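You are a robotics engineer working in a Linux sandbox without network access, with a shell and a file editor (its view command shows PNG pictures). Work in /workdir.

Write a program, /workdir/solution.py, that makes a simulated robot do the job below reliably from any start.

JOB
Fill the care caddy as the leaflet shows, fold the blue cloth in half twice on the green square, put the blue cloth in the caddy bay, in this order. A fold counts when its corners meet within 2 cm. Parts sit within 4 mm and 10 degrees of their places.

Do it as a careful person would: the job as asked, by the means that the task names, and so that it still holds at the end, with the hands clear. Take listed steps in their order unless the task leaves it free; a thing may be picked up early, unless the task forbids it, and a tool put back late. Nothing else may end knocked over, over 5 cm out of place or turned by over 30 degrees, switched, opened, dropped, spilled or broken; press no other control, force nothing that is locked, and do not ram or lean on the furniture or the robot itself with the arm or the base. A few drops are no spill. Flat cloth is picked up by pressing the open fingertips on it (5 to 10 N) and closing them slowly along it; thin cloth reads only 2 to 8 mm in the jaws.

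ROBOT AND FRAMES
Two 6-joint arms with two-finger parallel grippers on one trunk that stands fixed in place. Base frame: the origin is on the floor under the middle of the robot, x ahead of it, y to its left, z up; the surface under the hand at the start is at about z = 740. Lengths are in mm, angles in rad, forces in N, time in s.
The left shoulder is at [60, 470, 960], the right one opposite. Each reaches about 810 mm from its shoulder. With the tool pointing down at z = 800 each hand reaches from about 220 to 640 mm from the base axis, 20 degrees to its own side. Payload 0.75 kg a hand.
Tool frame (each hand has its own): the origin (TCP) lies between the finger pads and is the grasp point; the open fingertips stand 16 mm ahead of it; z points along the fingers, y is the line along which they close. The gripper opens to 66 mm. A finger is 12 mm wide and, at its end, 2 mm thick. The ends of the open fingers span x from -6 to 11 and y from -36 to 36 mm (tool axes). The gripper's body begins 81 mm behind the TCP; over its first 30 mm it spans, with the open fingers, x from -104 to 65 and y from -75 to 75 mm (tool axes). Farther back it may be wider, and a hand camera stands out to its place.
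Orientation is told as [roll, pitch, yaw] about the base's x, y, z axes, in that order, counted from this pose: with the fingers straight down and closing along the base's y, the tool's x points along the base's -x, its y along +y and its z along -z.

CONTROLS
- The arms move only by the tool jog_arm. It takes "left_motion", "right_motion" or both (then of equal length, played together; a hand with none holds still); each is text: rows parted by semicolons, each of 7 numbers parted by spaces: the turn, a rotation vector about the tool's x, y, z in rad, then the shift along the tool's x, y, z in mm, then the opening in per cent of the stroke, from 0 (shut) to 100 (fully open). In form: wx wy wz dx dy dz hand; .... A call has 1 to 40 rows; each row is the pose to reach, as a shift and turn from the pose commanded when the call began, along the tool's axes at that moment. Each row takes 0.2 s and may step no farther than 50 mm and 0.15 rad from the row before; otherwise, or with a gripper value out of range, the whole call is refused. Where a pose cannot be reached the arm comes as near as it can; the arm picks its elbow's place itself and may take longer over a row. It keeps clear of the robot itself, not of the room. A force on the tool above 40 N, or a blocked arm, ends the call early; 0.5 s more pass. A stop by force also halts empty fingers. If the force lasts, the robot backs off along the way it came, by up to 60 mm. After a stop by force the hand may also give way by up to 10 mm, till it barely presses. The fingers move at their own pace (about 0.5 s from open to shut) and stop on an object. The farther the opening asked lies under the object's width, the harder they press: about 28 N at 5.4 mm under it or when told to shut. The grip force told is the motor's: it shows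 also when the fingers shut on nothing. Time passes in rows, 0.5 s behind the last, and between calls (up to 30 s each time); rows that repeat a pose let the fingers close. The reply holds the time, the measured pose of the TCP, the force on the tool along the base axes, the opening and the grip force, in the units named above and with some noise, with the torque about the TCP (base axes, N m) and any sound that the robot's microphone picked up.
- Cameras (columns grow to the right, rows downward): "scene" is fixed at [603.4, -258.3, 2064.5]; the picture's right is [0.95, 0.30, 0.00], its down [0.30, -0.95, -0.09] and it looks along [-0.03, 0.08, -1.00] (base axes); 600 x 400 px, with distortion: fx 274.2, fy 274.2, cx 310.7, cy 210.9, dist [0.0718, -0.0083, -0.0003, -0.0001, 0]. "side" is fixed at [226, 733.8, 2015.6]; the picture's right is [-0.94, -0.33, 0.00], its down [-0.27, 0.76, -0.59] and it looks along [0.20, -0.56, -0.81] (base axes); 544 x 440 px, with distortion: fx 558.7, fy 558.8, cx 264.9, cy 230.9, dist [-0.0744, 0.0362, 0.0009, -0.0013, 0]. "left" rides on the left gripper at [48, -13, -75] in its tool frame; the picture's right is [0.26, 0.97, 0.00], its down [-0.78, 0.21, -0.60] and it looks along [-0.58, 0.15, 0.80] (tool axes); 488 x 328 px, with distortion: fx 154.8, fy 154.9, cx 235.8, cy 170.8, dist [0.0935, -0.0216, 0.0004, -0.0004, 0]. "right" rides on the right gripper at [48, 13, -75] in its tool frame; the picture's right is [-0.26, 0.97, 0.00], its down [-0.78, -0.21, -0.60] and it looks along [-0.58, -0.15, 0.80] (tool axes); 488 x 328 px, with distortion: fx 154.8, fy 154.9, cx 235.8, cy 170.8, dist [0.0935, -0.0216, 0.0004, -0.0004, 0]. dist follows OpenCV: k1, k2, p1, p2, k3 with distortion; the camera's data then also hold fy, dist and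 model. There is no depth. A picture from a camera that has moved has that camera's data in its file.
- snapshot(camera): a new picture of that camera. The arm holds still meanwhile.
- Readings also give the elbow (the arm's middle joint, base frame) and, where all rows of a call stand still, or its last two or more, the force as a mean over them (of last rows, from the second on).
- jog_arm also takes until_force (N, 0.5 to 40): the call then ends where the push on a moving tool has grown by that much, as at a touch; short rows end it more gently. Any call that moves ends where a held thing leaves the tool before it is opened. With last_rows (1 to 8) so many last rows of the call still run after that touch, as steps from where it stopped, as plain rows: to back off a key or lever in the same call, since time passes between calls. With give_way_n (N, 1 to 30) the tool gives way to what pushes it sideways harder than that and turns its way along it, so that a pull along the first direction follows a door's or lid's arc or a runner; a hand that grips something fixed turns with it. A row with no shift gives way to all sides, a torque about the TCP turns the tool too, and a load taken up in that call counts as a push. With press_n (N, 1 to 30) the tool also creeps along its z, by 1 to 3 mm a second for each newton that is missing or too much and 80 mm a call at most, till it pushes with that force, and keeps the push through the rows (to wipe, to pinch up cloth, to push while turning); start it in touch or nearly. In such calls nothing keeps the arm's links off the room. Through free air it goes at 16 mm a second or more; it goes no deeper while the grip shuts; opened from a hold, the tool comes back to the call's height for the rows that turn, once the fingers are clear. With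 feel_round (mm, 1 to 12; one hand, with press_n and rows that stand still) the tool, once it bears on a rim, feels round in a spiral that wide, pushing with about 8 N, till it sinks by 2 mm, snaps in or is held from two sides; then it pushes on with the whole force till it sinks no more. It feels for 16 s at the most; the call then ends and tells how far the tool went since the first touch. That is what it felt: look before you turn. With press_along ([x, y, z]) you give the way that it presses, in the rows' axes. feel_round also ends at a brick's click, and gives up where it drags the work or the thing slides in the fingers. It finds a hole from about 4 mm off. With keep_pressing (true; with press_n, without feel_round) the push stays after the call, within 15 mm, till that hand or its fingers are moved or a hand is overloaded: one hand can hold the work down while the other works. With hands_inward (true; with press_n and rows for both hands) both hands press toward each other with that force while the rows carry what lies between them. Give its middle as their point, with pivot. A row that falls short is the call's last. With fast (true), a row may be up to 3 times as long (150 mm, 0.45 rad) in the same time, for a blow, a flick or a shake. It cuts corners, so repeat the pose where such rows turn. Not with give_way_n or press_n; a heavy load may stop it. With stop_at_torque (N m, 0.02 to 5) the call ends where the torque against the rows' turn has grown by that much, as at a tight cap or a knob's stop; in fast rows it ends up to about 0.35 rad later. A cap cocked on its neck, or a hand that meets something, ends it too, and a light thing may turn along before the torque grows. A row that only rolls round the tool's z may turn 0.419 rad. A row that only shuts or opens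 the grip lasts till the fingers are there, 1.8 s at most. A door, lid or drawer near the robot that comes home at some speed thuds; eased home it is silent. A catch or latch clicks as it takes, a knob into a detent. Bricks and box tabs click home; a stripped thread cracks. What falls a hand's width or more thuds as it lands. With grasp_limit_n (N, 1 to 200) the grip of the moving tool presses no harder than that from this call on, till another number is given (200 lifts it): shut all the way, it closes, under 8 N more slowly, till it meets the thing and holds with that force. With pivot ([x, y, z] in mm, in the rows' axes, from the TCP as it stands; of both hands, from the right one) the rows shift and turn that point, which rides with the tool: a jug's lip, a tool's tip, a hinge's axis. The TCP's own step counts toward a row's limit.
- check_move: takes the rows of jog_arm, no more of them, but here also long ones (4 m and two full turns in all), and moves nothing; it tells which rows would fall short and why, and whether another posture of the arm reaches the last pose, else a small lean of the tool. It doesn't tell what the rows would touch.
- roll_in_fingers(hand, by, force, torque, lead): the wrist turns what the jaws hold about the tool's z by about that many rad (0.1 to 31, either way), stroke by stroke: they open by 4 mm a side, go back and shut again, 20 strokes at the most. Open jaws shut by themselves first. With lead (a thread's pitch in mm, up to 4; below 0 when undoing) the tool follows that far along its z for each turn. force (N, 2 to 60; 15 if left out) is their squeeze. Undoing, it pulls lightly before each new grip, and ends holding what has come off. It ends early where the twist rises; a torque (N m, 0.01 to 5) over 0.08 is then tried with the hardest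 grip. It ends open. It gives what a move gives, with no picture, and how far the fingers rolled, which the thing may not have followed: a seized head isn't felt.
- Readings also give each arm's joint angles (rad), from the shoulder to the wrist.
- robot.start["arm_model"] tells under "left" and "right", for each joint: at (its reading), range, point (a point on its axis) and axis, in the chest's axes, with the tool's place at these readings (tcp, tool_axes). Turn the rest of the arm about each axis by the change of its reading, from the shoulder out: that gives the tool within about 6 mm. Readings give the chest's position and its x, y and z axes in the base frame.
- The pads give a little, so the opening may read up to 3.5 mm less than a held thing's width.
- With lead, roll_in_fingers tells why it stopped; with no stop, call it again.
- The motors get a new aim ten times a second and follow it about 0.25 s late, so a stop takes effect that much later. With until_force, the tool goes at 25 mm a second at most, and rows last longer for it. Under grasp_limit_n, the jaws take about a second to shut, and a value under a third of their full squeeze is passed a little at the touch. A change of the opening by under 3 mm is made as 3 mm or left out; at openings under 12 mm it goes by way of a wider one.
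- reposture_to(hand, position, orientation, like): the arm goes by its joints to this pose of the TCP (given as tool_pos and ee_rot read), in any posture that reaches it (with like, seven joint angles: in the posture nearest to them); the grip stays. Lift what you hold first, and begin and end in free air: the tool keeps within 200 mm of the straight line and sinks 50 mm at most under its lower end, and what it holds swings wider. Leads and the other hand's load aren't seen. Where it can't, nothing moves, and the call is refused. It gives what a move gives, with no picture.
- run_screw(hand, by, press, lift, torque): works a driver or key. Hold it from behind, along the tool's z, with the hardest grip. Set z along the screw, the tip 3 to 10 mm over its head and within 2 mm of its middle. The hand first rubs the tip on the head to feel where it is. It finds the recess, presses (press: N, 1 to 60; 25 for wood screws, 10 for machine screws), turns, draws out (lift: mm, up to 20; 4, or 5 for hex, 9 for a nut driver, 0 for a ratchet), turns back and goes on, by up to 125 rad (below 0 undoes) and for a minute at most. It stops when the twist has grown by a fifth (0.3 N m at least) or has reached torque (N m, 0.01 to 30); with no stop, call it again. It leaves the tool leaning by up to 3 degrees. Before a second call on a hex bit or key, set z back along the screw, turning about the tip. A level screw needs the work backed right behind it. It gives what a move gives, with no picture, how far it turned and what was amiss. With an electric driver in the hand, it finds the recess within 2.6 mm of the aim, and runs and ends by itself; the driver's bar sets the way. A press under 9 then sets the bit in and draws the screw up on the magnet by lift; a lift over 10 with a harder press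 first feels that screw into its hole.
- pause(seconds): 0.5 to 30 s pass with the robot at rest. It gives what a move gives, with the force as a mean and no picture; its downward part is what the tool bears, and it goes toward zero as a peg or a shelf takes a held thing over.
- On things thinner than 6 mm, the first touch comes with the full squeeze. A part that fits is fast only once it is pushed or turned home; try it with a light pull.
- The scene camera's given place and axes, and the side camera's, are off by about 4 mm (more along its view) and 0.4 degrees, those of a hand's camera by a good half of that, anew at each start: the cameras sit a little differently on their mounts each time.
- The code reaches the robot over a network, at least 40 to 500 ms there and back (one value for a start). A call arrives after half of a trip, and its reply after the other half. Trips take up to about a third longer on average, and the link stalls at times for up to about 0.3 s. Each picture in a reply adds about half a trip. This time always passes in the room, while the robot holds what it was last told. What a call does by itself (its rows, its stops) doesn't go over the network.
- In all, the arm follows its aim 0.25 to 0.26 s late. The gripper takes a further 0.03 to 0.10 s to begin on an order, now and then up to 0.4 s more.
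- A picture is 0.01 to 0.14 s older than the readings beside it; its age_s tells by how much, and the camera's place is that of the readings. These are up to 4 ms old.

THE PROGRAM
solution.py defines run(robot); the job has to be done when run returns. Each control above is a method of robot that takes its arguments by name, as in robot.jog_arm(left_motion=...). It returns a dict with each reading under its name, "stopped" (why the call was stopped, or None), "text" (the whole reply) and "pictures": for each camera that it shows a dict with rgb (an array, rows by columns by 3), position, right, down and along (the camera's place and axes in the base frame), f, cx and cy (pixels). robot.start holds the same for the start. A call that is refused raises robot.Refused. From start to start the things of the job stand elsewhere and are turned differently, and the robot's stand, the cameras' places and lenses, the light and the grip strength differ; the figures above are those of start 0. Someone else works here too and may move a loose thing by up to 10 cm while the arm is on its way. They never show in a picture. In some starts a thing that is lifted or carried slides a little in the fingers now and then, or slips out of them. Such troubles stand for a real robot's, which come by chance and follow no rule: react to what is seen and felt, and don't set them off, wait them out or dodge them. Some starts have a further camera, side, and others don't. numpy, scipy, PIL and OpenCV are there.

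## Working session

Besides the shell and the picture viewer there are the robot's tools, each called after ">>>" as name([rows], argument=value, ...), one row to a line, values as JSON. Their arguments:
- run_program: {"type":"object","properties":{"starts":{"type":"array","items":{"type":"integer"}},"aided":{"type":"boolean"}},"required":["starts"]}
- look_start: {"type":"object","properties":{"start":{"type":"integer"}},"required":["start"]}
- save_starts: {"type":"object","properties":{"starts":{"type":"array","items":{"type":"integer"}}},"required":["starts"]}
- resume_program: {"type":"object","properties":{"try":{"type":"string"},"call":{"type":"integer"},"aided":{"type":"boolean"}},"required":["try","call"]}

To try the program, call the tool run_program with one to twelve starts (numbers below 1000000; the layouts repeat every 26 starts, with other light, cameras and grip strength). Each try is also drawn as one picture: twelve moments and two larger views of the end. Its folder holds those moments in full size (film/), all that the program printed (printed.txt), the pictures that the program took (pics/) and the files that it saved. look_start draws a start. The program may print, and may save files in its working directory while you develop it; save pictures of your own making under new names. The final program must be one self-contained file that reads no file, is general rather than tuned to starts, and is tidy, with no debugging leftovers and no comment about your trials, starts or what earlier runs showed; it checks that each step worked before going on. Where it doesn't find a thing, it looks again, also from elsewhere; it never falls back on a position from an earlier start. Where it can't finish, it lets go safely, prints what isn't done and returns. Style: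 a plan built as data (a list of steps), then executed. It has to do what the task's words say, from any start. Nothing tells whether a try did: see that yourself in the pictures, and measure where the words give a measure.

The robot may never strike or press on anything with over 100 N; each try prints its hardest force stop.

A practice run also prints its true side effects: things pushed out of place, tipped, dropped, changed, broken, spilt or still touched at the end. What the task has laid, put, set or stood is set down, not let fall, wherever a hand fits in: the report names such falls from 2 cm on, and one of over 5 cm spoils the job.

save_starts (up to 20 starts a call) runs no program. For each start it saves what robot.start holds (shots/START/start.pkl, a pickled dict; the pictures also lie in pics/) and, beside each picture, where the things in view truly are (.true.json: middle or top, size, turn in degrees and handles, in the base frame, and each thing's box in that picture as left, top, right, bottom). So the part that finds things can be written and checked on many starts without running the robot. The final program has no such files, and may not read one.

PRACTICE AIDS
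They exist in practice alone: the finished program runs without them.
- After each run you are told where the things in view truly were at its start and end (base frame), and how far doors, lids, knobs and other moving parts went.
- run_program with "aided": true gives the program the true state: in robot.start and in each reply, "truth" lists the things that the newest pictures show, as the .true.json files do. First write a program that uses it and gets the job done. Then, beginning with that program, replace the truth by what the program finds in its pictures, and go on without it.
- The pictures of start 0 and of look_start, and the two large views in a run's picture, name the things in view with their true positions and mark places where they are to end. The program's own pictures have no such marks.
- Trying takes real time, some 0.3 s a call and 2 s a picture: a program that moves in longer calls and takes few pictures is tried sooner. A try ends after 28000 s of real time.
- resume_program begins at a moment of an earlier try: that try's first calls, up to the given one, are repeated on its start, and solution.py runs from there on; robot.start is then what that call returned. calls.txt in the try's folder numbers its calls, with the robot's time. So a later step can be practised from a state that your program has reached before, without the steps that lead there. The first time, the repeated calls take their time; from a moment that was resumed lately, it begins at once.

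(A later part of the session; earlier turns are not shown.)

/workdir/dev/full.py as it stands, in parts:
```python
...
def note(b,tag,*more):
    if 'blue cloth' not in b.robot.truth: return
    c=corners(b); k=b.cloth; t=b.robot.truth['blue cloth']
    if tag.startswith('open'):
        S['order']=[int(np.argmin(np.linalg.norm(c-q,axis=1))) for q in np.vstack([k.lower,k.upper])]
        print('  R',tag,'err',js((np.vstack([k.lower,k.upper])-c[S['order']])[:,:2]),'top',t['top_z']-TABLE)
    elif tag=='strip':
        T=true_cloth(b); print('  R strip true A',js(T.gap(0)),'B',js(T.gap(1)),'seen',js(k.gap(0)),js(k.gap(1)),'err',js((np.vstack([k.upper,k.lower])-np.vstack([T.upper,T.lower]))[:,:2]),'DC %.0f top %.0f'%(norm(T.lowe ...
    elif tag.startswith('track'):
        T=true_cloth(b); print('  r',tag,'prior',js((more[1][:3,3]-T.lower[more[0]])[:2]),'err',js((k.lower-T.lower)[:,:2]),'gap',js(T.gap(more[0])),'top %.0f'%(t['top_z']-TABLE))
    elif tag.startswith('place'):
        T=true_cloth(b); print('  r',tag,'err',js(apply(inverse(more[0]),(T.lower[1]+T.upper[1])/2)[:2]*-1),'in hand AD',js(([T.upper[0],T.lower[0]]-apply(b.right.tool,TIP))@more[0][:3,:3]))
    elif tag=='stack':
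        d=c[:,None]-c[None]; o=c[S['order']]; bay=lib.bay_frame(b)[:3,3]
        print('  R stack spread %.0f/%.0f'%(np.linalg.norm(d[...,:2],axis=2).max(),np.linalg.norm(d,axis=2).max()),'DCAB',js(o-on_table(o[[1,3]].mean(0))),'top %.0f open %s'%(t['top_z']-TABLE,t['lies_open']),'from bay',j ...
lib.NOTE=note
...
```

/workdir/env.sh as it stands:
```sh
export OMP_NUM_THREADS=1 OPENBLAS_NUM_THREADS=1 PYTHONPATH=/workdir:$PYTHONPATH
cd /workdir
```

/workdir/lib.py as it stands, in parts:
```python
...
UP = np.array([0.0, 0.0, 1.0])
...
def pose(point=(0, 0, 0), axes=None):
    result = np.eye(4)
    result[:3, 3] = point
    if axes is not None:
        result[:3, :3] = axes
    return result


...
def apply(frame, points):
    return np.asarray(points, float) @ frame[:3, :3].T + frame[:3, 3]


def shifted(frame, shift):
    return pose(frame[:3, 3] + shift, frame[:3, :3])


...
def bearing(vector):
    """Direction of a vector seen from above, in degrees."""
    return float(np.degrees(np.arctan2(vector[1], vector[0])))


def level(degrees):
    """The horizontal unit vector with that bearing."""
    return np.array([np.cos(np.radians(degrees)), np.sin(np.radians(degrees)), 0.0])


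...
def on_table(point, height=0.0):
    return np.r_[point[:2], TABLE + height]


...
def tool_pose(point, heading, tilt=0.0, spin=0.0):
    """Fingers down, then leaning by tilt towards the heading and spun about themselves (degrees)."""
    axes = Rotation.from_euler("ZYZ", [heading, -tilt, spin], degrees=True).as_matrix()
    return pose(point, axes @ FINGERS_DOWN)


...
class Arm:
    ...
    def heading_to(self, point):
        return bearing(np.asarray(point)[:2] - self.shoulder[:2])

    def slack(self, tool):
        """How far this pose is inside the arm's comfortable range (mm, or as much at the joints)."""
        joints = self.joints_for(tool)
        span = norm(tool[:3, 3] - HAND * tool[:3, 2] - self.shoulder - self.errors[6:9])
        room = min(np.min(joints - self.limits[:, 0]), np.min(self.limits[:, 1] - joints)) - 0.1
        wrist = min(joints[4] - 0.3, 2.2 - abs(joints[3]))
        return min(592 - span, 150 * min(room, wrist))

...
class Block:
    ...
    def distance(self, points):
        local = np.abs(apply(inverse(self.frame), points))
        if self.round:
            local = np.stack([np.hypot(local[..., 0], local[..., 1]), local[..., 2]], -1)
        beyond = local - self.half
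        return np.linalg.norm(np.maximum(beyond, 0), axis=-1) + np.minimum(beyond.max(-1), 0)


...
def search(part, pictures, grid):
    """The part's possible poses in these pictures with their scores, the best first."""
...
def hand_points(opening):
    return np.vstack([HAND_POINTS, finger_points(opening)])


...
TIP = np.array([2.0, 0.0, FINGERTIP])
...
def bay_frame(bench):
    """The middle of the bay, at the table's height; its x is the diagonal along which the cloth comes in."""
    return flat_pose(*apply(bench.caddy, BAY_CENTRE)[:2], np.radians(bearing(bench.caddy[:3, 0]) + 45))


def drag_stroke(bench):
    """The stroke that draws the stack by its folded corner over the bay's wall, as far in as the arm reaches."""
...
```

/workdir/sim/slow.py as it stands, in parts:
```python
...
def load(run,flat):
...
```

>>> run_program(starts=[1326,1327,1328,1329,1331,1332,1334,1335,1338,1340,1344,1345], aided=true)

```text
start 1326: the program ran to its end; ended at 885 s after 509 calls; force stops 0; side effects: none; picture: runs/125_start1326/film.png
truly, at the start (base frame, mm): grease tub middle [353.0, 278.0, 764.0], turned -93.0 degrees; oil bottle middle [391.0, -51.0, 786.0], turned -162.0 degrees; red nozzle brush middle [297.0, -61.0, 793.0], turned -71.0 degrees; yellow nozzle brush middle [362.0, -158.0, 795.0], turned -90.0 degrees; purple nozzle brush middle [375.0, 31.0, 793.0], turned -76.0 degrees; grease tub lid middle [324.0, 187.0, 746.0], turned 103.0 degrees; oil bottle cap middle [316.0, -163.0, 749.0], turned -60.0 degrees; blue cloth middle [496.0, -157.0, 741.0], its own corners [[338.0, -28.0, 741.0], [365.0, -307.0, 741.0], [647.0, -282.0, 741.0], [617.0, -3.0, 743.0]], 100% lying open; green square top [577.0, -515.0,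 740.0], turned 90.0 degrees; caddy bay top [512.0, 100.0, 744.0], turned 90.0 degrees; care caddy middle [512.0, 155.0, 750.0], turned -90.0 degrees
truly, at the end (base frame, mm): grease tub middle [553.0, 272.0, 768.0], turned -91.0 degrees; oil bottle middle [462.0, 272.0, 789.0], turned 103.0 degrees; red nozzle brush middle [568.0, 217.0, 797.0], turned -70.0 degrees; yellow nozzle brush middle [508.0, 216.0, 797.0], turned 78.0 degrees; purple nozzle brush middle [448.0, 216.0, 797.0], turned -99.0 degrees; grease tub lid middle [553.0, 272.0, 791.0], turned 116.0 degrees; oil bottle cap middle [462.0, 272.0, 827.0], turned -88.0 degrees; blue cloth middle [505.0, 93.0, 750.0], its own corners [[450.0, 30.0, 752.0], [445.0, 45.0, 745.0], [441.0, 26.0, 745.0], [431.0, 41.0, 760.0]], 29% lying open; green square top [577.0, -515.0, 740.0], turned 90.0 degrees; caddy bay top [509.0, 100.0, 744.0], turned 91.0 degrees; care caddy middle [509.0, 155.0, 750.0], turned -89.0 degrees; fuse carton middle [562.0, 713.0, 750.0], turned -96.0 degrees
done: find the caddy and the green square
done: put the grease tub in its pocket
done: press the lid on the tub
looking again, since the bottle is not where it was
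RETRY bottle [ 0.4 -0.4 13.9]
RETRY bottle [-0.2 -0.3 14.3]
RETRY bottle [-0.6 -0.5 15.1]
done: put the oil bottle in its pocket
done: press the cap on the bottle
done: put the red brush in the red ring
RETRY yellow [ 2.9 -1.2 15.8]
done: put the yellow brush in the yellow ring
done: put the purple brush in the purple ring
done: fold the cloth in half on the green square
done: fold the cloth in half again
done: put the cloth in the bay

start 1327: the program ran to its end; ended at 730 s after 392 calls; force stops 0; side effects: none; picture: runs/125_start1327/film.png
truly, at the start (base frame, mm): grease tub middle [318.0, 280.0, 764.0], turned 23.0 degrees; oil bottle middle [314.0, 113.0, 785.0], turned -151.0 degrees; red nozzle brush middle [277.0, -146.0, 793.0], turned -61.0 degrees; yellow nozzle brush middle [325.0, -76.0, 793.0], turned -124.0 degrees; purple nozzle brush middle [327.0, 33.0, 793.0], turned -76.0 degrees; grease tub lid middle [275.0, 195.0, 746.0], turned 81.0 degrees; oil bottle cap middle [294.0, -17.0, 749.0], turned 88.0 degrees; blue cloth middle [452.0, -188.0, 741.0], its own corners [[265.0, -106.0, 741.0], [363.0, -365.0, 741.0], [630.0, -271.0, 741.0], [529.0, -8.0, 743.0]], 100% lying open; green square top [527.0, -515.0, 740.0], turned 90.0 degrees; caddy bay top [462.0, 100.0, 744.0], turned 90.0 degrees; care caddy middle [462.0, 155.0, 750.0], turned -90.0 degrees
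truly, at the end (base frame, mm): grease tub middle [510.0, 272.0, 768.0], turned 10.0 degrees; oil bottle middle [421.0, 272.0, 789.0], turned -128.0 degrees; red nozzle brush middle [525.0, 215.0, 797.0], turned 94.0 degrees; yellow nozzle brush middle [465.0, 216.0, 797.0], turned -77.0 degrees; purple nozzle brush middle [405.0, 217.0, 797.0], turned -147.0 degrees; grease tub lid middle [510.0, 272.0, 791.0], turned 93.0 degrees; oil bottle cap middle [421.0, 272.0, 827.0], turned -96.0 degrees; blue cloth middle [459.0, 93.0, 749.0], its own corners [[399.0, 33.0, 751.0], [396.0, 43.0, 745.0], [395.0, 30.0, 746.0], [389.0, 35.0, 760.0]], 30% lying open; green square top [527.0, -515.0, 740.0], turned 90.0 degrees; caddy bay top [463.0, 100.0, 744.0], turned 90.0 degrees; seal tin middle [422.0, 717.0, 750.0], turned -78.0 degrees; fuse carton middle [512.0, 713.0, 750.0], turned -96.0 degrees; care caddy middle [464.0, 155.0, 750.0], turned -90.0 degrees; filter cartridge middle [602.0, 718.0, 750.0], turned -90.0 degrees; white spares box right front ear middle [430.0, 820.0, 741.0], turned to -0.0 degrees (shut 90.0, open 0.0)
truly, parts that move: white spares box right front ear turns from 90 (shut) to 0 (open) degrees: -0 at the start, -0 to -0 on the way, -0 at the end
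done: find the caddy and the green square
done: put the grease tub in its pocket
done: press the lid on the tub
done: put the oil bottle in its pocket
the cap lies the other way round
done: press the cap on the bottle
done: put the red brush in the red ring
done: put the yellow brush in the yellow ring
done: put the purple brush in the purple ring
done: fold the cloth in half on the green square
done: fold the cloth in half again
done: put the cloth in the bay

start 1328: the program ran to its end; ended at 573 s after 347 calls; force stops 0; side effects: none; picture: runs/125_start1328/film.png
truly, at the start (base frame, mm): grease tub middle [373.0, 237.0, 764.0], turned 151.0 degrees; oil bottle middle [304.0, 66.0, 785.0], turned 139.0 degrees; red nozzle brush middle [290.0, -78.0, 793.0], turned -102.0 degrees; yellow nozzle brush middle [313.0, -134.0, 793.0], turned -98.0 degrees; purple nozzle brush middle [417.0, -84.0, 795.0], turned -79.0 degrees; grease tub lid middle [318.0, 147.0, 746.0], turned -174.0 degrees; oil bottle cap middle [352.0, 51.0, 749.0], turned -167.0 degrees; blue cloth middle [545.0, -183.0, 741.0], its own corners [[396.0, -41.0, 741.0], [402.0, -319.0, 741.0], [685.0, -320.0, 741.0], [678.0, -40.0, 743.0]], 100% lying open; green square top [577.0, -565.0, 740.0], turned 90.0 degrees; caddy bay top [512.0, 50.0, 744.0], turned 90.0 degrees; care caddy middle [512.0, 105.0, 750.0], turned -90.0 degrees
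truly, at the end (base frame, mm): grease tub middle [557.0, 222.0, 768.0], turned 140.0 degrees; oil bottle middle [469.0, 220.0, 789.0], turned 140.0 degrees; red nozzle brush middle [574.0, 166.0, 797.0], turned -54.0 degrees; yellow nozzle brush middle [514.0, 165.0, 797.0], turned -14.0 degrees; purple nozzle brush middle [455.0, 164.0, 797.0], turned 5.0 degrees; grease tub lid middle [557.0, 222.0, 791.0], turned -136.0 degrees; oil bottle cap middle [469.0, 220.0, 827.0], turned 73.0 degrees; blue cloth middle [509.0, 41.0, 749.0], its own corners [[458.0, -20.0, 750.0], [444.0, -6.0, 745.0], [438.0, -26.0, 745.0], [436.0, -18.0, 763.0]], 30% lying open; green square top [577.0, -565.0, 740.0], turned 90.0 degrees; caddy bay top [516.0, 48.0, 744.0], turned 91.0 degrees; seal tin middle [472.0, 667.0, 750.0], turned -78.0 degrees; fuse carton middle [562.0, 663.0, 750.0], turned -96.0 degrees; care caddy middle [515.0, 103.0, 750.0], turned -89.0 degrees; filter cartridge middle [652.0, 668.0, 750.0], turned -90.0 degrees
truly, parts that move: white spares box right front ear turns from 90 (shut) to 0 (open) degrees: -0 at the start, -0 to -0 on the way, -0 at the end
done: find the caddy and the green square
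done: put the grease tub in its pocket
done: press the lid on the tub
done: put the oil bottle in its pocket
done: press the cap on the bottle
done: put the red brush in the red ring
done: put the yellow brush in the yellow ring
done: put the purple brush in the purple ring
done: fold the cloth in half on the green square
done: fold the cloth in half again
done: put the cloth in the bay

start 1329: the program ran to its end; ended at 789 s after 498 calls; force stops 0; side effects: none; picture: runs/125_start1329/film.png
truly, at the start (base frame, mm): grease tub middle [311.0, 142.0, 764.0], turned -124.0 degrees; oil bottle middle [391.0, -232.0, 785.0], turned 50.0 degrees; red nozzle brush middle [348.0, -130.0, 793.0], turned -111.0 degrees; yellow nozzle brush middle [337.0, -313.0, 793.0], turned -102.0 degrees; purple nozzle brush middle [382.0, -90.0, 793.0], turned -91.0 degrees; grease tub lid middle [307.0, 19.0, 746.0], turned 144.0 degrees; blue cloth middle [551.0, -256.0, 745.0], its own corners [[380.0, -168.0, 741.0], [443.0, -418.0, 741.0], [718.0, -354.0, 741.0], [635.0, -87.0, 744.0]], 99% lying open; green square top [577.0, -665.0, 740.0], turned 90.0 degrees; caddy bay top [512.0, -50.0, 744.0], turned 90.0 degrees; care caddy middle [512.0, 5.0, 750.0], turned -90.0 degrees
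truly, at the end (base frame, mm): grease tub middle [558.0, 122.0, 768.0], turned -111.0 degrees; oil bottle middle [470.0, 122.0, 789.0], turned 110.0 degrees; red nozzle brush middle [574.0, 65.0, 797.0], turned -134.0 degrees; yellow nozzle brush middle [515.0, 65.0, 797.0], turned -115.0 degrees; purple nozzle brush middle [455.0, 66.0, 797.0], turned -54.0 degrees; grease tub lid middle [558.0, 122.0, 791.0], turned 168.0 degrees; oil bottle cap middle [470.0, 122.0, 827.0], turned -134.0 degrees; blue cloth middle [513.0, -51.0, 749.0], its own corners [[451.0, -113.0, 755.0], [443.0, -112.0, 745.0], [451.0, -112.0, 747.0], [459.0, -121.0, 759.0]], 26% lying open; green square top [577.0, -665.0, 740.0], turned 90.0 degrees; caddy bay top [513.0, -51.0, 744.0], turned 90.0 degrees; seal tin middle [472.0, 567.0, 750.0], turned -78.0 degrees; fuse carton middle [562.0, 563.0, 750.0], turned -96.0 degrees
truly, parts that move: white spares box right front ear turns from 90 (shut) to 0 (open) degrees: -0 at the start, -0 to -0 on the way, -0 at the end; white spares box right side turns from 90 (shut) to 0 (open) degrees: -0 at the start, -0 to -0 on the way, -0 at the end; white spares box inner wall turns from 90 (shut) to 0 (open) degrees: -0 at the start, -0 to -0 on the way, -0 at the end; white spares box wall top turns from 90 (shut) to 0 (open) degrees: -0 at the start, -0 to -0 on the way, -0 at the end; white spares box front wall turns from 90 (shut) to 0 (open) degrees: -0 at the start, -0 to -0 on the way, -0 at the end
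done: find the caddy and the green square
done: put the grease tub in its pocket
done: press the lid on the tub
done: put the oil bottle in its pocket
done: press the cap on the bottle
done: put the red brush in the red ring
done: put the yellow brush in the yellow ring
done: put the purple brush in the purple ring
done: fold the cloth in half on the green square
done: fold the cloth in half again
done: put the cloth in the bay

start 1331: the program ran to its end; ended at 776 s after 445 calls; force stops 0; side effects: none; picture: runs/125_start1331/film.png
truly, at the start (base frame, mm): grease tub middle [310.0, 216.0, 764.0], turned 100.0 degrees; oil bottle middle [394.0, -87.0, 785.0], turned 147.0 degrees; red nozzle brush middle [308.0, -87.0, 793.0], turned -75.0 degrees; yellow nozzle brush middle [391.0, -194.0, 793.0], turned -64.0 degrees; purple nozzle brush middle [361.0, 33.0, 793.0], turned -57.0 degrees; grease tub lid middle [294.0, 75.0, 746.0], turned 90.0 degrees; oil bottle cap middle [338.0, -228.0, 749.0], turned 133.0 degrees; blue cloth middle [576.0, -182.0, 741.0], its own corners [[425.0, -46.0, 751.0], [438.0, -324.0, 741.0], [720.0, -314.0, 741.0], [704.0, -33.0, 743.0]], 100% lying open; green square top [577.0, -565.0, 740.0], turned 90.0 degrees; caddy bay top [512.0, 50.0, 744.0], turned 90.0 degrees; care caddy middle [512.0, 105.0, 750.0], turned -90.0 degrees
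truly, at the end (base frame, mm): grease tub middle [559.0, 222.0, 768.0], turned 114.0 degrees; oil bottle middle [469.0, 222.0, 789.0], turned -175.0 degrees; red nozzle brush middle [574.0, 166.0, 797.0], turned -51.0 degrees; yellow nozzle brush middle [513.0, 165.0, 797.0], turned -4.0 degrees; purple nozzle brush middle [453.0, 166.0, 797.0], turned -93.0 degrees; grease tub lid middle [559.0, 222.0, 791.0], turned 138.0 degrees; oil bottle cap middle [469.0, 222.0, 827.0], turned 50.0 degrees; blue cloth middle [511.0, 38.0, 749.0], its own corners [[441.0, -23.0, 748.0], [449.0, -31.0, 745.0], [459.0, -30.0, 747.0], [461.0, -29.0, 758.0]], 29% lying open; green square top [577.0, -565.0, 740.0], turned 90.0 degrees; caddy bay top [513.0, 49.0, 744.0], turned 90.0 degrees; seal tin middle [472.0, 667.0, 750.0], turned -78.0 degrees; fuse carton middle [562.0, 663.0, 750.0], turned -96.0 degrees; white spares box right front ear middle [480.0, 770.0, 741.0], turned to -0.0 degrees (shut 90.0, open 0.0); filter cartridge middle [652.0, 668.0, 750.0], turned -90.0 degrees; care caddy middle [513.0, 104.0, 750.0], turned -90.0 degrees
truly, parts that move: white spares box right front ear turns from 90 (shut) to 0 (open) degrees: -0 at the start, -0 to -0 on the way, -0 at the end
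done: find the caddy and the green square
done: put the grease tub in its pocket
done: press the lid on the tub
RETRY bottle [ 2.4 -1.8 17.4]
done: put the oil bottle in its pocket
done: press the cap on the bottle
done: put the red brush in the red ring
done: put the yellow brush in the yellow ring
done: put the purple brush in the purple ring
done: fold the cloth in half on the green square
done: fold the cloth in half again
done: put the cloth in the bay

start 1332: the program ran to its end; ended at 858 s after 534 calls; force stops 0; side effects: none; picture: runs/125_start1332/film.png
truly, at the start (base frame, mm): grease tub middle [408.0, 188.0, 764.0], turned 80.0 degrees; oil bottle middle [362.0, -4.0, 785.0], turned -60.0 degrees; red nozzle brush middle [419.0, -105.0, 793.0], turned -71.0 degrees; yellow nozzle brush middle [472.0, -296.0, 794.0], turned -117.0 degrees; purple nozzle brush middle [435.0, -13.0, 793.0], turned -76.0 degrees; grease tub lid middle [394.0, 106.0, 746.0], turned 2.0 degrees; oil bottle cap middle [393.0, -175.0, 749.0], turned 119.0 degrees; blue cloth middle [567.0, -298.0, 741.0], its own corners [[461.0, -121.0, 741.0], [394.0, -394.0, 741.0], [667.0, -466.0, 741.0], [733.0, -193.0, 743.0]], 100% lying open; green square top [627.0, -615.0, 740.0], turned 90.0 degrees; caddy bay top [562.0, 0.0, 744.0], turned 90.0 degrees; care caddy middle [562.0, 55.0, 750.0], turned -90.0 degrees
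truly, at the end (base frame, mm): grease tub middle [608.0, 172.0, 768.0], turned 91.0 degrees; oil bottle middle [519.0, 172.0, 789.0], turned -61.0 degrees; red nozzle brush middle [624.0, 117.0, 797.0], turned -155.0 degrees; yellow nozzle brush middle [562.0, 116.0, 797.0], turned -69.0 degrees; purple nozzle brush middle [503.0, 116.0, 797.0], turned -40.0 degrees; grease tub lid middle [608.0, 172.0, 791.0], turned 25.0 degrees; oil bottle cap middle [519.0, 172.0, 827.0], turned -42.0 degrees; blue cloth middle [539.0, -32.0, 752.0], its own corners [[503.0, -100.0, 777.0], [506.0, -96.0, 765.0], [496.0, -108.0, 774.0], [492.0, -98.0, 783.0]], 27% lying open; green square top [627.0, -615.0, 740.0], turned 90.0 degrees; caddy bay top [562.0, 0.0, 744.0], turned 90.0 degrees; seal tin middle [522.0, 617.0, 750.0], turned -78.0 degrees; fuse carton middle [612.0, 613.0, 750.0], turned -96.0 degrees; white spares box right front ear middle [530.0, 720.0, 741.0], turned to -0.0 degrees (shut 90.0, open 0.0)
truly, parts that move: white spares box right front ear turns from 90 (shut) to 0 (open) degrees: -0 at the start, -0 to -0 on the way, -0 at the end
done: find the caddy and the green square
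done: put the grease tub in its pocket
done: press the lid on the tub
done: put the oil bottle in its pocket
looking again, since the cap is not where it was
done: press the cap on the bottle
done: put the red brush in the red ring
done: put the yellow brush in the yellow ring
RETRY purple [ 1.7 -1.7 16.2]
RETRY purple [ 2.1 -1.3 15.4]
done: put the purple brush in the purple ring
done: fold the cloth in half on the green square
done: fold the cloth in half again
Stopped, since the cloth does not lie within the bay. Not done: put the cloth in the bay

start 1334: the program ran to its end; ended at 831 s after 405 calls; force stops 0; side effects: none; picture: runs/125_start1334/film.png
truly, at the start (base frame, mm): grease tub middle [379.0, 282.0, 764.0], turned 115.0 degrees; oil bottle middle [372.0, -158.0, 785.0], turned 141.0 degrees; red nozzle brush middle [346.0, 0.0, 793.0], turned -84.0 degrees; yellow nozzle brush middle [412.0, -78.0, 793.0], turned -108.0 degrees; purple nozzle brush middle [459.0, -55.0, 793.0], turned -61.0 degrees; grease tub lid middle [375.0, 120.0, 746.0], turned 73.0 degrees; oil bottle cap middle [383.0, 200.0, 749.0], turned 123.0 degrees; blue cloth middle [621.0, -150.0, 741.0], its own corners [[481.0, 2.0, 741.0], [470.0, -280.0, 741.0], [753.0, -295.0, 741.0], [764.0, -15.0, 743.0]], 100% lying open; green square top [627.0, -515.0, 740.0], turned 90.0 degrees; caddy bay top [562.0, 100.0, 744.0], turned 90.0 degrees; care caddy middle [562.0, 155.0, 750.0], turned -90.0 degrees
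truly, at the end (base frame, mm): grease tub middle [613.0, 271.0, 768.0], turned 126.0 degrees; oil bottle middle [523.0, 271.0, 789.0], turned -123.0 degrees; red nozzle brush middle [627.0, 214.0, 797.0], turned -85.0 degrees; yellow nozzle brush middle [568.0, 215.0, 797.0], turned -61.0 degrees; purple nozzle brush middle [507.0, 215.0, 797.0], turned 22.0 degrees; grease tub lid middle [613.0, 271.0, 791.0], turned 123.0 degrees; oil bottle cap middle [523.0, 271.0, 827.0], turned -146.0 degrees; blue cloth middle [550.0, 85.0, 751.0], its own corners [[486.0, 19.0, 755.0], [491.0, 26.0, 745.0], [500.0, 25.0, 746.0], [481.0, 18.0, 757.0]], 28% lying open; green square top [627.0, -515.0, 740.0], turned 90.0 degrees; caddy bay top [566.0, 98.0, 744.0], turned 90.0 degrees; seal tin middle [522.0, 718.0, 750.0], turned -78.0 degrees; care caddy middle [566.0, 153.0, 750.0], turned -90.0 degrees; fuse carton middle [612.0, 713.0, 750.0], turned -96.0 degrees
done: find the caddy and the green square
done: put the grease tub in its pocket
looking again, since the lid is not where it was
done: press the lid on the tub
done: put the oil bottle in its pocket
done: press the cap on the bottle
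done: put the red brush in the red ring
done: put the yellow brush in the yellow ring
done: put the purple brush in the purple ring
done: fold the cloth in half on the green square
done: fold the cloth in half again
done: put the cloth in the bay

start 1335: the program ran to its end; ended at 744 s after 435 calls; force stops 0; side effects: none; picture: runs/125_start1335/film.png
truly, at the start (base frame, mm): grease tub middle [312.0, 259.0, 764.0], turned -50.0 degrees; oil bottle middle [269.0, 112.0, 785.0], turned -45.0 degrees; red nozzle brush middle [304.0, -50.0, 793.0], turned -119.0 degrees; yellow nozzle brush middle [265.0, -113.0, 793.0], turned -56.0 degrees; purple nozzle brush middle [351.0, -39.0, 793.0], turned -117.0 degrees; grease tub lid middle [274.0, 176.0, 746.0], turned 5.0 degrees; blue cloth middle [510.0, -174.0, 742.0], its own corners [[320.0, -106.0, 741.0], [429.0, -355.0, 741.0], [691.0, -248.0, 741.0], [579.0, 10.0, 743.0]], 100% lying open; green square top [527.0, -515.0, 740.0], turned 90.0 degrees; caddy bay top [462.0, 100.0, 744.0], turned 90.0 degrees; care caddy middle [462.0, 155.0, 750.0], turned -90.0 degrees
truly, at the end (base frame, mm): grease tub middle [508.0, 272.0, 768.0], turned -51.0 degrees; oil bottle middle [418.0, 272.0, 789.0], turned -21.0 degrees; red nozzle brush middle [523.0, 216.0, 797.0], turned 179.0 degrees; yellow nozzle brush middle [462.0, 215.0, 797.0], turned -8.0 degrees; purple nozzle brush middle [403.0, 216.0, 797.0], turned -70.0 degrees; grease tub lid middle [508.0, 272.0, 791.0], turned -67.0 degrees; oil bottle cap middle [418.0, 272.0, 827.0], turned -135.0 degrees; blue cloth middle [455.0, 95.0, 750.0], its own corners [[402.0, 29.0, 750.0], [398.0, 46.0, 745.0], [391.0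, 32.0, 746.0], [386.0, 32.0, 759.0]], 28% lying open; green square top [527.0, -515.0, 740.0], turned 90.0 degrees; caddy bay top [462.0, 100.0, 744.0], turned 90.0 degrees; seal tin middle [422.0, 717.0, 750.0], turned -78.0 degrees; fuse carton middle [512.0, 713.0, 750.0], turned -96.0 degrees; care caddy middle [462.0, 155.0, 750.0], turned -90.0 degrees; filter cartridge middle [602.0, 718.0, 750.0], turned -90.0 degrees
truly, parts that move: white spares box right front ear turns from 90 (shut) to 0 (open) degrees: -0 at the start, -0 to -0 on the way, -0 at the end
done: find the caddy and the green square
done: put the grease tub in its pocket
done: press the lid on the tub
done: put the oil bottle in its pocket
the cap lies the other way round
done: press the cap on the bottle
done: put the red brush in the red ring
done: put the yellow brush in the yellow ring
done: put the purple brush in the purple ring
done: fold the cloth in half on the green square
done: fold the cloth in half again
done: put the cloth in the bay

start 1338: the program ran to its end; ended at 793 s after 510 calls; force stops 0; side effects: none; picture: runs/125_start1338/film.png
truly, at the start (base frame, mm): grease tub middle [298.0, 169.0, 764.0], turned -73.0 degrees; oil bottle middle [391.0, -270.0, 785.0], turned 157.0 degrees; red nozzle brush middle [343.0, -78.0, 793.0], turned -88.0 degrees; yellow nozzle brush middle [323.0, -185.0, 793.0], turned -106.0 degrees; purple nozzle brush middle [387.0, -172.0, 793.0], turned -119.0 degrees; grease tub lid middle [355.0, -19.0, 746.0], turned -107.0 degrees; oil bottle cap middle [380.0, 77.0, 749.0], turned 75.0 degrees; blue cloth middle [563.0, -228.0, 742.0], its own corners [[435.0, -85.0, 779.0], [402.0, -344.0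, 741.0], [682.0, -383.0, 741.0], [714.0, -105.0, 750.0]], 100% lying open; green square top [577.0, -615.0, 740.0], turned 90.0 degrees; caddy bay top [512.0, 0.0, 744.0], turned 90.0 degrees; care caddy middle [512.0, 55.0, 750.0], turned -90.0 degrees
truly, at the end (base frame, mm): grease tub middle [560.0, 172.0, 768.0], turned -63.0 degrees; oil bottle middle [470.0, 171.0, 789.0], turned -147.0 degrees; red nozzle brush middle [575.0, 115.0, 797.0], turned -89.0 degrees; yellow nozzle brush middle [516.0, 116.0, 797.0], turned -21.0 degrees; purple nozzle brush middle [455.0, 115.0, 797.0], turned -143.0 degrees; grease tub lid middle [560.0, 172.0, 791.0], turned -71.0 degrees; oil bottle cap middle [470.0, 171.0, 827.0], turned 90.0 degrees; blue cloth middle [509.0, -2.0, 751.0], its own corners [[462.0, -75.0, 750.0], [452.0, -63.0, 745.0], [455.0, -73.0, 746.0], [455.0, -67.0, 762.0]], 26% lying open; green square top [577.0, -615.0, 740.0], turned 90.0 degrees; caddy bay top [515.0, -1.0, 744.0], turned 90.0 degrees; seal tin middle [472.0, 617.0, 750.0], turned -78.0 degrees; fuse carton middle [562.0, 613.0, 750.0], turned -96.0 degrees; filter cartridge middle [652.0, 618.0, 750.0], turned -90.0 degrees; white spares box right side middle [572.0, 720.0, 741.0], turned to -0.0 degrees (shut 90.0, open 0.0)
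truly, parts that move: white spares box right front ear turns from 90 (shut) to 0 (open) degrees: -0 at the start, -0 to -0 on the way, -0 at the end; white spares box right side turns from 90 (shut) to 0 (open) degrees: -0 at the start, -0 to -0 on the way, -0 at the end; white spares box inner wall turns from 90 (shut) to 0 (open) degrees: -0 at the start, -0 to -0 on the way, -0 at the end
done: find the caddy and the green square
done: put the grease tub in its pocket
RETRY lid [ 1.4 -1.3  6.1]
done: press the lid on the tub
looking again, since the right arm was stopped: stopped in row 7 (right hand): the held thing left the tool; the commanded pose is now the measured one
done: put the oil bottle in its pocket
the cap lies the other way round
done: press the cap on the bottle
done: put the red brush in the red ring
RETRY yellow [-0.  -1.4 17.7]
RETRY yellow [ 2.6 -2.3 18.4]
RETRY yellow [ 1.8 -0.9 18.6]
RETRY yellow [ 0.6  0.  18.3]
done: put the yellow brush in the yellow ring
done: put the purple brush in the purple ring
done: fold the cloth in half on the green square
done: fold the cloth in half again
done: put the cloth in the bay

start 1340: the program ran to its end; ended at 706 s after 434 calls; force stops 0; side effects: none; picture: runs/125_start1340/film.png
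truly, at the start (base frame, mm): grease tub middle [377.0, 234.0, 764.0], turned -88.0 degrees; oil bottle middle [323.0, -193.0, 785.0], turned -84.0 degrees; red nozzle brush middle [394.0, -155.0, 795.0], turned -86.0 degrees; yellow nozzle brush middle [437.0, -97.0, 795.0], turned -72.0 degrees; purple nozzle brush middle [316.0, -11.0, 793.0], turned -89.0 degrees; grease tub lid middle [351.0, 139.0, 746.0], turned -178.0 degrees; oil bottle cap middle [289.0, 151.0, 749.0], turned 123.0 degrees; blue cloth middle [511.0, -194.0, 741.0], its own corners [[347.0, -72.0, 741.0], [389.0, -349.0, 741.0], [668.0, -312.0, 741.0], [627.0, -37.0, 746.0]], 100% lying open; green square top [577.0, -565.0, 740.0], turned 90.0 degrees; caddy bay top [512.0, 50.0, 744.0], turned 90.0 degrees; care caddy middle [512.0, 105.0, 750.0], turned -90.0 degrees
truly, at the end (base frame, mm): grease tub middle [561.0, 221.0, 768.0], turned -112.0 degrees; oil bottle middle [470.0, 222.0, 789.0], turned -49.0 degrees; red nozzle brush middle [574.0, 165.0, 797.0], turned -63.0 degrees; yellow nozzle brush middle [515.0, 165.0, 797.0], turned 1.0 degrees; purple nozzle brush middle [455.0, 165.0, 797.0], turned -112.0 degrees; grease tub lid middle [561.0, 221.0, 791.0], turned 169.0 degrees; oil bottle cap middle [470.0, 222.0, 827.0], turned 46.0 degrees; blue cloth middle [502.0, 39.0, 749.0], its own corners [[434.0, -21.0, 753.0], [432.0, -22.0, 745.0], [446.0, -24.0, 747.0], [449.0, -27.0, 758.0]], 27% lying open; green square top [577.0, -565.0, 740.0], turned 90.0 degrees; caddy bay top [514.0, 49.0, 744.0], turned 90.0 degrees; seal tin middle [472.0, 668.0, 750.0], turned -78.0 degrees; fuse carton middle [562.0, 663.0, 750.0], turned -96.0 degrees; white spares box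 right front ear middle [479.0, 771.0, 741.0], turned to -0.0 degrees (shut 90.0, open 0.0); care caddy middle [514.0, 104.0, 750.0], turned -90.0 degrees
truly, parts that move: white spares box right front ear turns from 90 (shut) to 0 (open) degrees: -0 at the start, -0 to -0 on the way, -0 at the end
done: find the caddy and the green square
done: put the grease tub in its pocket
done: press the lid on the tub
done: put the oil bottle in its pocket
done: press the cap on the bottle
done: put the red brush in the red ring
done: put the yellow brush in the yellow ring
done: put the purple brush in the purple ring
done: fold the cloth in half on the green square
done: fold the cloth in half again
done: put the cloth in the bay

start 1344: the program ran to its end; ended at 703 s after 470 calls; force stops 0; side effects: none; picture: runs/125_start1344/film.png
truly, at the start (base frame, mm): grease tub middle [316.0, 223.0, 764.0], turned -99.0 degrees; oil bottle middle [379.0, -41.0, 785.0], turned 152.0 degrees; red nozzle brush middle [287.0, -123.0, 793.0], turned -121.0 degrees; yellow nozzle brush middle [343.0, -230.0, 793.0], turned -63.0 degrees; purple nozzle brush middle [282.0, -62.0, 793.0], turned -103.0 degrees; grease tub lid middle [363.0, 37.0, 746.0], turned 99.0 degrees; oil bottle cap middle [374.0, 186.0, 749.0], turned 131.0 degrees; blue cloth middle [495.0, -223.0, 741.0], its own corners [[364.0, -63.0, 741.0], [336.0, -343.0, 741.0], [618.0, -376.0, 741.0], [645.0, -96.0, 743.0]], 100% lying open; green square top [577.0, -565.0, 740.0], turned 90.0 degrees; caddy bay top [512.0, 50.0, 744.0], turned 90.0 degrees; care caddy middle [512.0, 105.0, 750.0], turned -90.0 degrees
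truly, at the end (base frame, mm): grease tub middle [558.0, 221.0, 768.0], turned -87.0 degrees; oil bottle middle [468.0, 222.0, 789.0], turned 143.0 degrees; red nozzle brush middle [573.0, 166.0, 797.0], turned -81.0 degrees; yellow nozzle brush middle [512.0, 165.0, 797.0], turned -7.0 degrees; purple nozzle brush middle [453.0, 166.0, 797.0], turned -31.0 degrees; grease tub lid middle [558.0, 221.0, 791.0], turned 99.0 degrees; oil bottle cap middle [468.0, 222.0, 827.0], turned -143.0 degrees; blue cloth middle [498.0, 43.0, 751.0], its own corners [[443.0, -18.0, 757.0], [445.0, -28.0, 745.0], [444.0, -27.0, 746.0], [449.0, -19.0, 764.0]], 27% lying open; green square top [577.0, -565.0, 740.0], turned 90.0 degrees; caddy bay top [512.0, 50.0, 744.0], turned 90.0 degrees; seal tin middle [472.0, 668.0, 750.0], turned -78.0 degrees; fuse carton middle [562.0, 663.0, 750.0], turned -96.0 degrees; filter cartridge middle [652.0, 668.0, 750.0], turned -90.0 degrees; care caddy middle [512.0, 105.0, 750.0], turned -90.0 degrees
truly, parts that move: white spares box right front ear turns from 90 (shut) to 0 (open) degrees: -0 at the start, -0 to -0 on the way, -0 at the end
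done: find the caddy and the green square
done: put the grease tub in its pocket
done: press the lid on the tub
done: put the oil bottle in its pocket
RETRY cap [ 1.6 -0.4 -3.4]
RETRY cap [ 2.  -0.3 -1.6]
RETRY cap [ 1.8 -0.5 -1.1]
done: press the cap on the bottle
done: put the red brush in the red ring
done: put the yellow brush in the yellow ring
done: put the purple brush in the purple ring
done: fold the cloth in half on the green square
done: fold the cloth in half again
done: put the cloth in the bay

start 1345: the program ran to its end; ended at 886 s after 477 calls; force stops 0; side effects: none; picture: runs/125_start1345/film.png
truly, at the start (base frame, mm): grease tub middle [412.0, 183.0, 764.0], turned -90.0 degrees; oil bottle middle [428.0, -117.0, 785.0], turned -178.0 degrees; red nozzle brush middle [384.0, -166.0, 793.0], turned -93.0 degrees; yellow nozzle brush middle [333.0, -296.0, 793.0], turned -54.0 degrees; purple nozzle brush middle [458.0, -160.0, 793.0], turned -97.0 degrees; grease tub lid middle [377.0, -13.0, 746.0], turned -131.0 degrees; oil bottle cap middle [388.0, -297.0, 749.0], turned -44.0 degrees; blue cloth middle [571.0, -283.0, 741.0], its own corners [[485.0, -97.0, 741.0], [387.0, -355.0, 741.0], [649.0, -462.0, 741.0], [748.0, -199.0, 743.0]], 100% lying open; green square top [627.0, -615.0, 740.0], turned 90.0 degrees; caddy bay top [562.0, 0.0, 744.0], turned 90.0 degrees; care caddy middle [562.0, 55.0, 750.0], turned -90.0 degrees
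truly, at the end (base frame, mm): grease tub middle [611.0, 171.0, 768.0], turned -102.0 degrees; oil bottle middle [521.0, 171.0, 789.0], turned 159.0 degrees; red nozzle brush middle [626.0, 115.0, 797.0], turned -31.0 degrees; yellow nozzle brush middle [565.0, 115.0, 797.0], turned 17.0 degrees; purple nozzle brush middle [506.0, 116.0, 797.0], turned -97.0 degrees; grease tub lid middle [611.0, 171.0, 791.0], turned -108.0 degrees; oil bottle cap middle [521.0, 171.0, 827.0], turned -33.0 degrees; blue cloth middle [537.0, -27.0, 751.0], its own corners [[482.0, -89.0, 771.0], [480.0, -91.0, 745.0], [484.0, -91.0, 746.0], [479.0, -83.0, 767.0]], 26% lying open; green square top [627.0, -615.0, 740.0], turned 90.0 degrees; caddy bay top [564.0, -1.0, 744.0], turned 90.0 degrees; seal tin middle [522.0, 617.0, 750.0], turned -78.0 degrees; fuse carton middle [612.0, 613.0, 750.0], turned -96.0 degrees; white spares box right front ear middle [530.0, 720.0, 741.0], turned to -0.0 degrees (shut 90.0, open 0.0)
truly, parts that move: white spares box right side turns from 90 (shut) to 0 (open) degrees: -0 at the start, -0 to -0 on the way, -0 at the end; white spares box right front ear turns from 90 (shut) to 0 (open) degrees: -0 at the start, -0 to -0 on the way, -0 at the end
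done: find the caddy and the green square
done: put the grease tub in its pocket
done: press the lid on the tub
done: put the oil bottle in its pocket
done: press the cap on the bottle
done: put the red brush in the red ring
done: put the yellow brush in the yellow ring
done: put the purple brush in the purple ring
done: fold the cloth in half on the green square
done: fold the cloth in half again
Stopped, since the cloth does not lie within the bay. Not done: put the cloth in the bay
```

```bash
cd /workdir; . env.sh; for d in runs/125_*; do echo "== ${d##*start}"; grep -E "R stack|shove|Stopped|R strip|R depth|R fix|R lost" $d/full.txt | sed -e 's/ open 0\.[0-9]*//; s/ err .*DC/ DC/; s/^ *//; s/R stack spread/S/; s/R strip true//' | cut -c1-100; done
```

```text
== 1326
R depth 129
 A [-5,11] B [-2,-9] seen [-6,12] [1,-7] DC 280 top 19 [131,130,129,130,132,115,88] yaw -0
S 20/23 DCAB [[7,2,10],[1,6,1],[-11,10,16],[-1,-6,2]] top 25 from bay [-113,-644]
S 24/28 DCAB [[4,-3,31],[-1,7,6],[-17,8,17],[1,-7,3]] top 49 from bay [-52,-54]
shove left 0 [47. 44.  0.] 0.7653000565066534
S 19/31 DCAB [[8,-4,18],[2,10,5],[0,6,32],[-2,-10,5]] top 37 from bay [-14,-11]
shove left 0 [18.  5.  0.] 0.7653000565066534
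S 22/23 DCAB [[7,-6,12],[2,10,5],[-12,6,20],[-2,-10,5]] top 39 from bay [1,-11]
== 1327
R depth 142
 A [-5,7] B [-1,-4] seen [-5,7] [0,2] DC 281 top 18 [132,130,132,133,135,139,141] yaw 6
S 11/17 DCAB [[5,-2,6],[1,4,1],[-5,2,17],[-1,-4,3]] top 25 from bay [-66,-641]
S 9/34 DCAB [[4,-4,27],[-2,4,5],[-2,2,39],[2,-4,24]] top 39 from bay [-33,-28]
shove left 0 [34.  26.1  0. ] -4.8735326650742365
S 13/18 DCAB [[4,-4,11],[0,6,5],[-6,-2,20],[0,-6,6]] top 30 from bay [-1,-7]
== 1328
R depth 132
 A [-5,7] B [-9,-16] seen [-4,8] [-1,-12] DC 271 top 18 [131,126,127,128,129,120,94] yaw 1
S 20/23 DCAB [[6,-2,5],[4,9,1],[-8,0,18],[-4,-9,1]] top 30 from bay [-116,-593]
S 22/25 DCAB [[18,0,33],[0,10,23],[-4,0,44],[0,-10,25]] top 50 from bay [-34,-51]
shove left 12 [36.4 42.4  0. ] -13.822540104962762
S 22/26 DCAB [[17,-4,10],[3,10,5],[-5,-2,23],[-3,-10,5]] top 40 from bay [-5,-14]
== 1329
R depth 145
 A [12,0] B [7,2] seen [5,2] [9,2] DC 279 top 16 [138,141,143,142,144,143,141] yaw 2
S 18/24 DCAB [[7,0,9],[-4,0,1],[12,-9,16],[4,0,3]] top 35 from bay [-121,-537]
S 18/23 DCAB [[4,-1,15],[-4,0,5],[12,-9,19],[4,0,7]] top 42 from bay [4,-2]
== 1331
R depth 149
 A [21,1] B [10,3] seen [17,3] [10,3] DC 282 top 17 [137,139,141,145,148,112,82] yaw 9
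S 14/17 DCAB [[-6,8,12],[-4,-2,1],[6,2,14],[4,2,3]] top 34 from bay [-97,-575]
S 20/22 DCAB [[-14,6,30],[-4,-2,27],[6,6,38],[4,2,27]] top 41 from bay [-22,-33]
shove left 9 [20.7 29.3  0. ] -4.832230945459266
S 21/23 DCAB [[-13,8,8],[-5,0,5],[7,2,18],[5,0,7]] top 38 from bay [0,-13]
== 1332
R depth 132
 A [-6,7] B [-12,-5] seen [-6,9] [-11,0] DC 281 top 20 [133,132,132,132,133,133,135] yaw 0
S 17/21 DCAB [[4,0,6],[6,2,1],[-10,6,13],[-6,-2,1]] top 33 from bay [-163,-561]
S 16/23 DCAB [[2,2,37],[5,6,25],[-9,4,43],[-5,-6,34]] top 43 from bay [-36,-35]
Stopped, since the cloth does not lie within the bay. Not done: put the cloth in the bay
== 1334
R depth 141
 A [3,11] B [3,-1] seen [2,13] [3,0] DC 282 top 19 [140,138,140,140,138,142,138] yaw 1
S 10/18 DCAB [[3,-4,8],[-1,2,1],[-7,-2,18],[1,-2,2]] top 37 from bay [-158,-671]
S 18/18 DCAB [[-4,-10,4],[-2,2,1],[-14,-10,5],[2,-2,1]] top 49 from bay [-83,-77]
shove left 18 [70.1 72.6  0. ] 4.104219558657633
S 20/23 DCAB [[-10,-6,15],[-4,0,5],[-14,-8,17],[4,0,6]] top 48 from bay [-20,-18]
== 1335
R depth 130
 A [0,6] B [-9,-4] seen [0,7] [-1,1] DC 279 top 19 [134,131,131,130,130,129,97] yaw 0
S 15/20 DCAB [[5,-4,13],[5,2,1],[-9,0,15],[-5,-2,2]] top 38 from bay [-67,-635]
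S 29/30 DCAB [[3,-8,33],[9,6,20],[-17,-6,30],[-9,-6,18]] top 43 from bay [-48,-36]
shove left 0 [43.8 31.   0. ] 1.0080481627697182
S 18/23 DCAB [[8,-10,10],[4,7,5],[-8,-7,19],[-4,-7,6]] top 35 from bay [-11,-9]
== 1338
R depth 134
 A [5,11] B [-1,-9] seen [5,11] [0,2] DC 280 top 19 [132,135,136,136,135,138,141] yaw -1
S 11/18 DCAB [[8,-4,6],[0,4,1],[2,4,18],[0,-4,2]] top 32 from bay [-104,-558]
S 16/18 DCAB [[8,-7,10],[-2,5,5],[2,1,22],[2,-5,6]] top 46 from bay [-6,-8]
== 1340
R depth 148
 A [19,4] B [13,1] seen [19,3] [13,3] DC 278 top 18 [140,139,142,145,148,143,146] yaw 9
S 16/21 DCAB [[0,5,11],[-6,-1,1],[10,2,14],[6,1,2]] top 35 from bay [-107,-570]
S 14/29 DCAB [[-4,6,25],[-6,0,5],[8,2,30],[6,0,6]] top 39 from bay [-21,-27]
shove left 12 [19. 25.  0.] -0.20570917321381899
S 18/22 DCAB [[-5,2,13],[-7,1,5],[10,-4,18],[7,-1,7]] top 38 from bay [-8,-10]
== 1344
R depth 131
 A [23,5] B [-3,1] seen [20,9] [1,3] DC 281 top 39 [108,127,135,138,138,102,75] yaw 3
S 7/18 DCAB [[-2,6,15],[2,0,1],[2,2,19],[-2,0,2]] top 39 from bay [-110,-594]
S 11/14 DCAB [[-3,6,41],[1,0,36],[6,8,45],[-1,0,37]] top 47 from bay [-7,-35]
shove left 12 [11.6 31.2  0. ] -21.317914161951947
S 10/21 DCAB [[-2,10,17],[0,0,5],[4,8,24],[0,0,6]] top 49 from bay [-3,-13]
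== 1345
R depth 134
 A [24,10] B [1,-2] seen [21,14] [2,2] DC 281 top 32 [123,131,137,138,136,116,87] yaw -4
R fix A [13. 18. 34.]
 A [2,14] B [1,-3] seen [11,10] [3,1] DC 267 top 19 [132,137,138,137,137,114,84] yaw -5
S 9/15 DCAB [[0,-2,13],[0,2,1],[-2,6,14],[0,-2,2]] top 31 from bay [-155,-581]
S 9/26 DCAB [[0,2,31],[-2,0,5],[-3,8,27],[2,0,6]] top 47 from bay [-20,-29]
Stopped, since the cloth does not lie within the bay. Not done: put the cloth in the bay
```

```bash
cd /workdir; . env.sh; grep -h "   stack \[" runs/125_start1332/full.txt runs/125_start1345/full.txt runs/125_start1334/full.txt; cat > /tmp/st1.py <<'E'
import pickle,sys,re,numpy as np,itertools
import lib
from lib import *
np.set_printoptions(linewidth=200,suppress=True,precision=1)
for run,way,twist in (('125_start1332',[30,35,0],-5),('125_start1345',[20,25,0],0)):
    t=open(f'runs/{run}/full.txt').read(); n=int(re.search(r'checkpoint (\d+) dragged',t).group(1))
    _,(b,order),truth,_=pickle.load(open(f'runs/{run}/ck_{n:04d}.pkl','rb'))
    bay=bay_frame(b); way=np.array(way,float); print(run,b.caddy[:2,3],'%.1f'%bearing(b.caddy[:3,0]), drag_stroke(b).stances[-1])
    blocks=b.blocks(hollow=True); names=['robot']*3+['leaflet']+['caddy']*5+[p.name for p in b.parts.values() for _ in p.blocks()]
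    for lead in (30,15,0):
      start=bay[:3,3]-way+lead*level(45-twist); end=apply(bay,[lead,0,0])
      for arm in b.arms:
        rows=[]
        for lean, swing in itertools.product(range(0, 55, 3), (0, -20, 20, -40, 40, -65, 65, -90, 90)):
            heading = arm.heading_to((start + end) / 2) + swing
            tools = [tool_pose(on_table(point, 30), heading + share * twist, lean) @ pose(-TIP) for point, share in ((start, -0.5), (end, 0.5))]
            sl=min(arm.slack(shifted(tool,-10*UP)) for tool in tools)
            cl=[min(float(bl.distance(apply(tool,hand_points(60))).min()) for tool in tools) for bl in blocks]
            if sl>-10: rows.append((min(cl),lean,swing,names[int(np.argmin(cl))],sl))
        rows.sort(reverse=True); print('  ',lead,arm.name,[('%.0f'%r[0],*r[1:4],'%.0f'%r[4]) for r in rows[:5]], 'least lean', min([r[1] for r in rows],default=None))
E
python /tmp/st1.py
```

```text
   stack [ 397.1 -561.2] 38 [147.7 159.7] 0.91
   stack [21.7 34.2  0. ] -14 [161.7 145.9] [113.  112.9 109.2]
   stack [ 408.9 -586.4] 36 [145.  154.9] 0.91
   stack [19.  24.8  0. ] -3 [149.3 143.3] [98. 96. 94.]
   stack [ 413.1 -576.6] 42 [151.5 151.2] 0.87
   stack [70.1 72.6  0. ] 4 [146.7 159. ] [152.3 152.2 150.4]
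   stack [10.2 19.2  0. ] 0 [147.9 158.6] [91.9 91.6 90.1]
125_start1332 [561.9  51.5] -1.0 (25, 0, 20, 180, np.int64(38))
   30 left [('3', 30, 0, 'yellow', '-7'), ('1', 51, 20, 'yellow', '6'), ('1', 33, 0, 'yellow', '0'), ('1', 36, 0, 'yellow', '6'), ('0', 39, 0, 'yellow', '10')] least lean 30
   30 right [('27', 36, 0, 'caddy', '-6'), ('27', 39, 20, 'caddy', '-6'), ('27', 39, 0, 'caddy', '-9'), ('26', 42, 20, 'caddy', '-1'), ('26', 42, -20, 'caddy', '-6')] least lean 36
   15 left [('10', 39, 20, 'yellow', '-0'), ('9', 36, 20, 'yellow', '-5'), ('8', 42, 20, 'purple', '3'), ('5', 45, 20, 'purple', '6'), ('4', 36, -20, 'yellow', '-4')] least lean 30
   15 right [('28', 30, 0, 'caddy', '-6'), ('27', 33, 20, 'caddy', '-4'), ('27', 33, 0, 'caddy', '1'), ('27', 33, -20, 'caddy', '-9'), ('27', 36, 20, 'caddy', '2')] least lean 30
   0 left [('13', 33, -20, 'purple', '-9'), ('12', 36, 20, 'purple', '-7'), ('10', 36, -20, 'purple', '-3'), ('8', 39, 20, 'purple', '-2'), ('7', 39, -20, 'yellow', '2')] least lean 30
   0 right [('26', 36, 40, 'caddy', '-6'), ('26', 27, 20, 'caddy', '-5'), ('26', 39, 40, 'caddy', '-2'), ('25', 30, 20, 'caddy', '3'), ('25', 42, 40, 'caddy', '1')] least lean 27
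125_start1345 [564.   55.5] -0.0 (15, 0, 20, 180, np.int64(40))
   30 left [('2', 48, 20, 'purple', '6'), ('1', 39, 20, 'yellow', '6'), ('1', 33, 20, 'yellow', '-3'), ('0', 42, 20, 'yellow', '9'), ('0', 45, 20, 'yellow', '11')] least lean 30
   30 right [('26', 42, 0, 'caddy', '-5'), ('26', 45, 20, 'caddy', '-9'), ('26', 45, 0, 'caddy', '-8'), ('21', 48, 20, 'caddy', '-6'), ('21', 48, -20, 'caddy', '-7')] least lean 42
   15 left [('12', 36, 20, 'yellow', '2'), ('12', 33, 20, 'yellow', '-3'), ('9', 39, 20, 'purple', '6'), ('8', 33, -20, 'yellow', '-1'), ('8', 30, -20, 'yellow', '-8')] least lean 30
   15 right [('27', 33, 0, 'caddy', '-10'), ('27', 36, 0, 'caddy', '-3'), ('27', 39, 20, 'caddy', '-5'), ('27', 39, 0, 'caddy', '3'), ('27', 39, -20, 'caddy', '-6')] least lean 33
   0 left [('16', 30, -20, 'purple', '-8'), ('14', 33, 20, 'purple', '-3'), ('13', 33, -20, 'purple', '-1'), ('10', 36, 20, 'purple', '2'), ('10', 36, -20, 'yellow', '4')] least lean 30
   0 right [('28', 30, 0, 'caddy', '-3'), ('27', 33, 20, 'caddy', '-3'), ('27', 33, 0, 'caddy', '4'), ('27', 33, -20, 'caddy', '-3'), ('27', 36, 20, 'caddy', '3')] least lean 30
```

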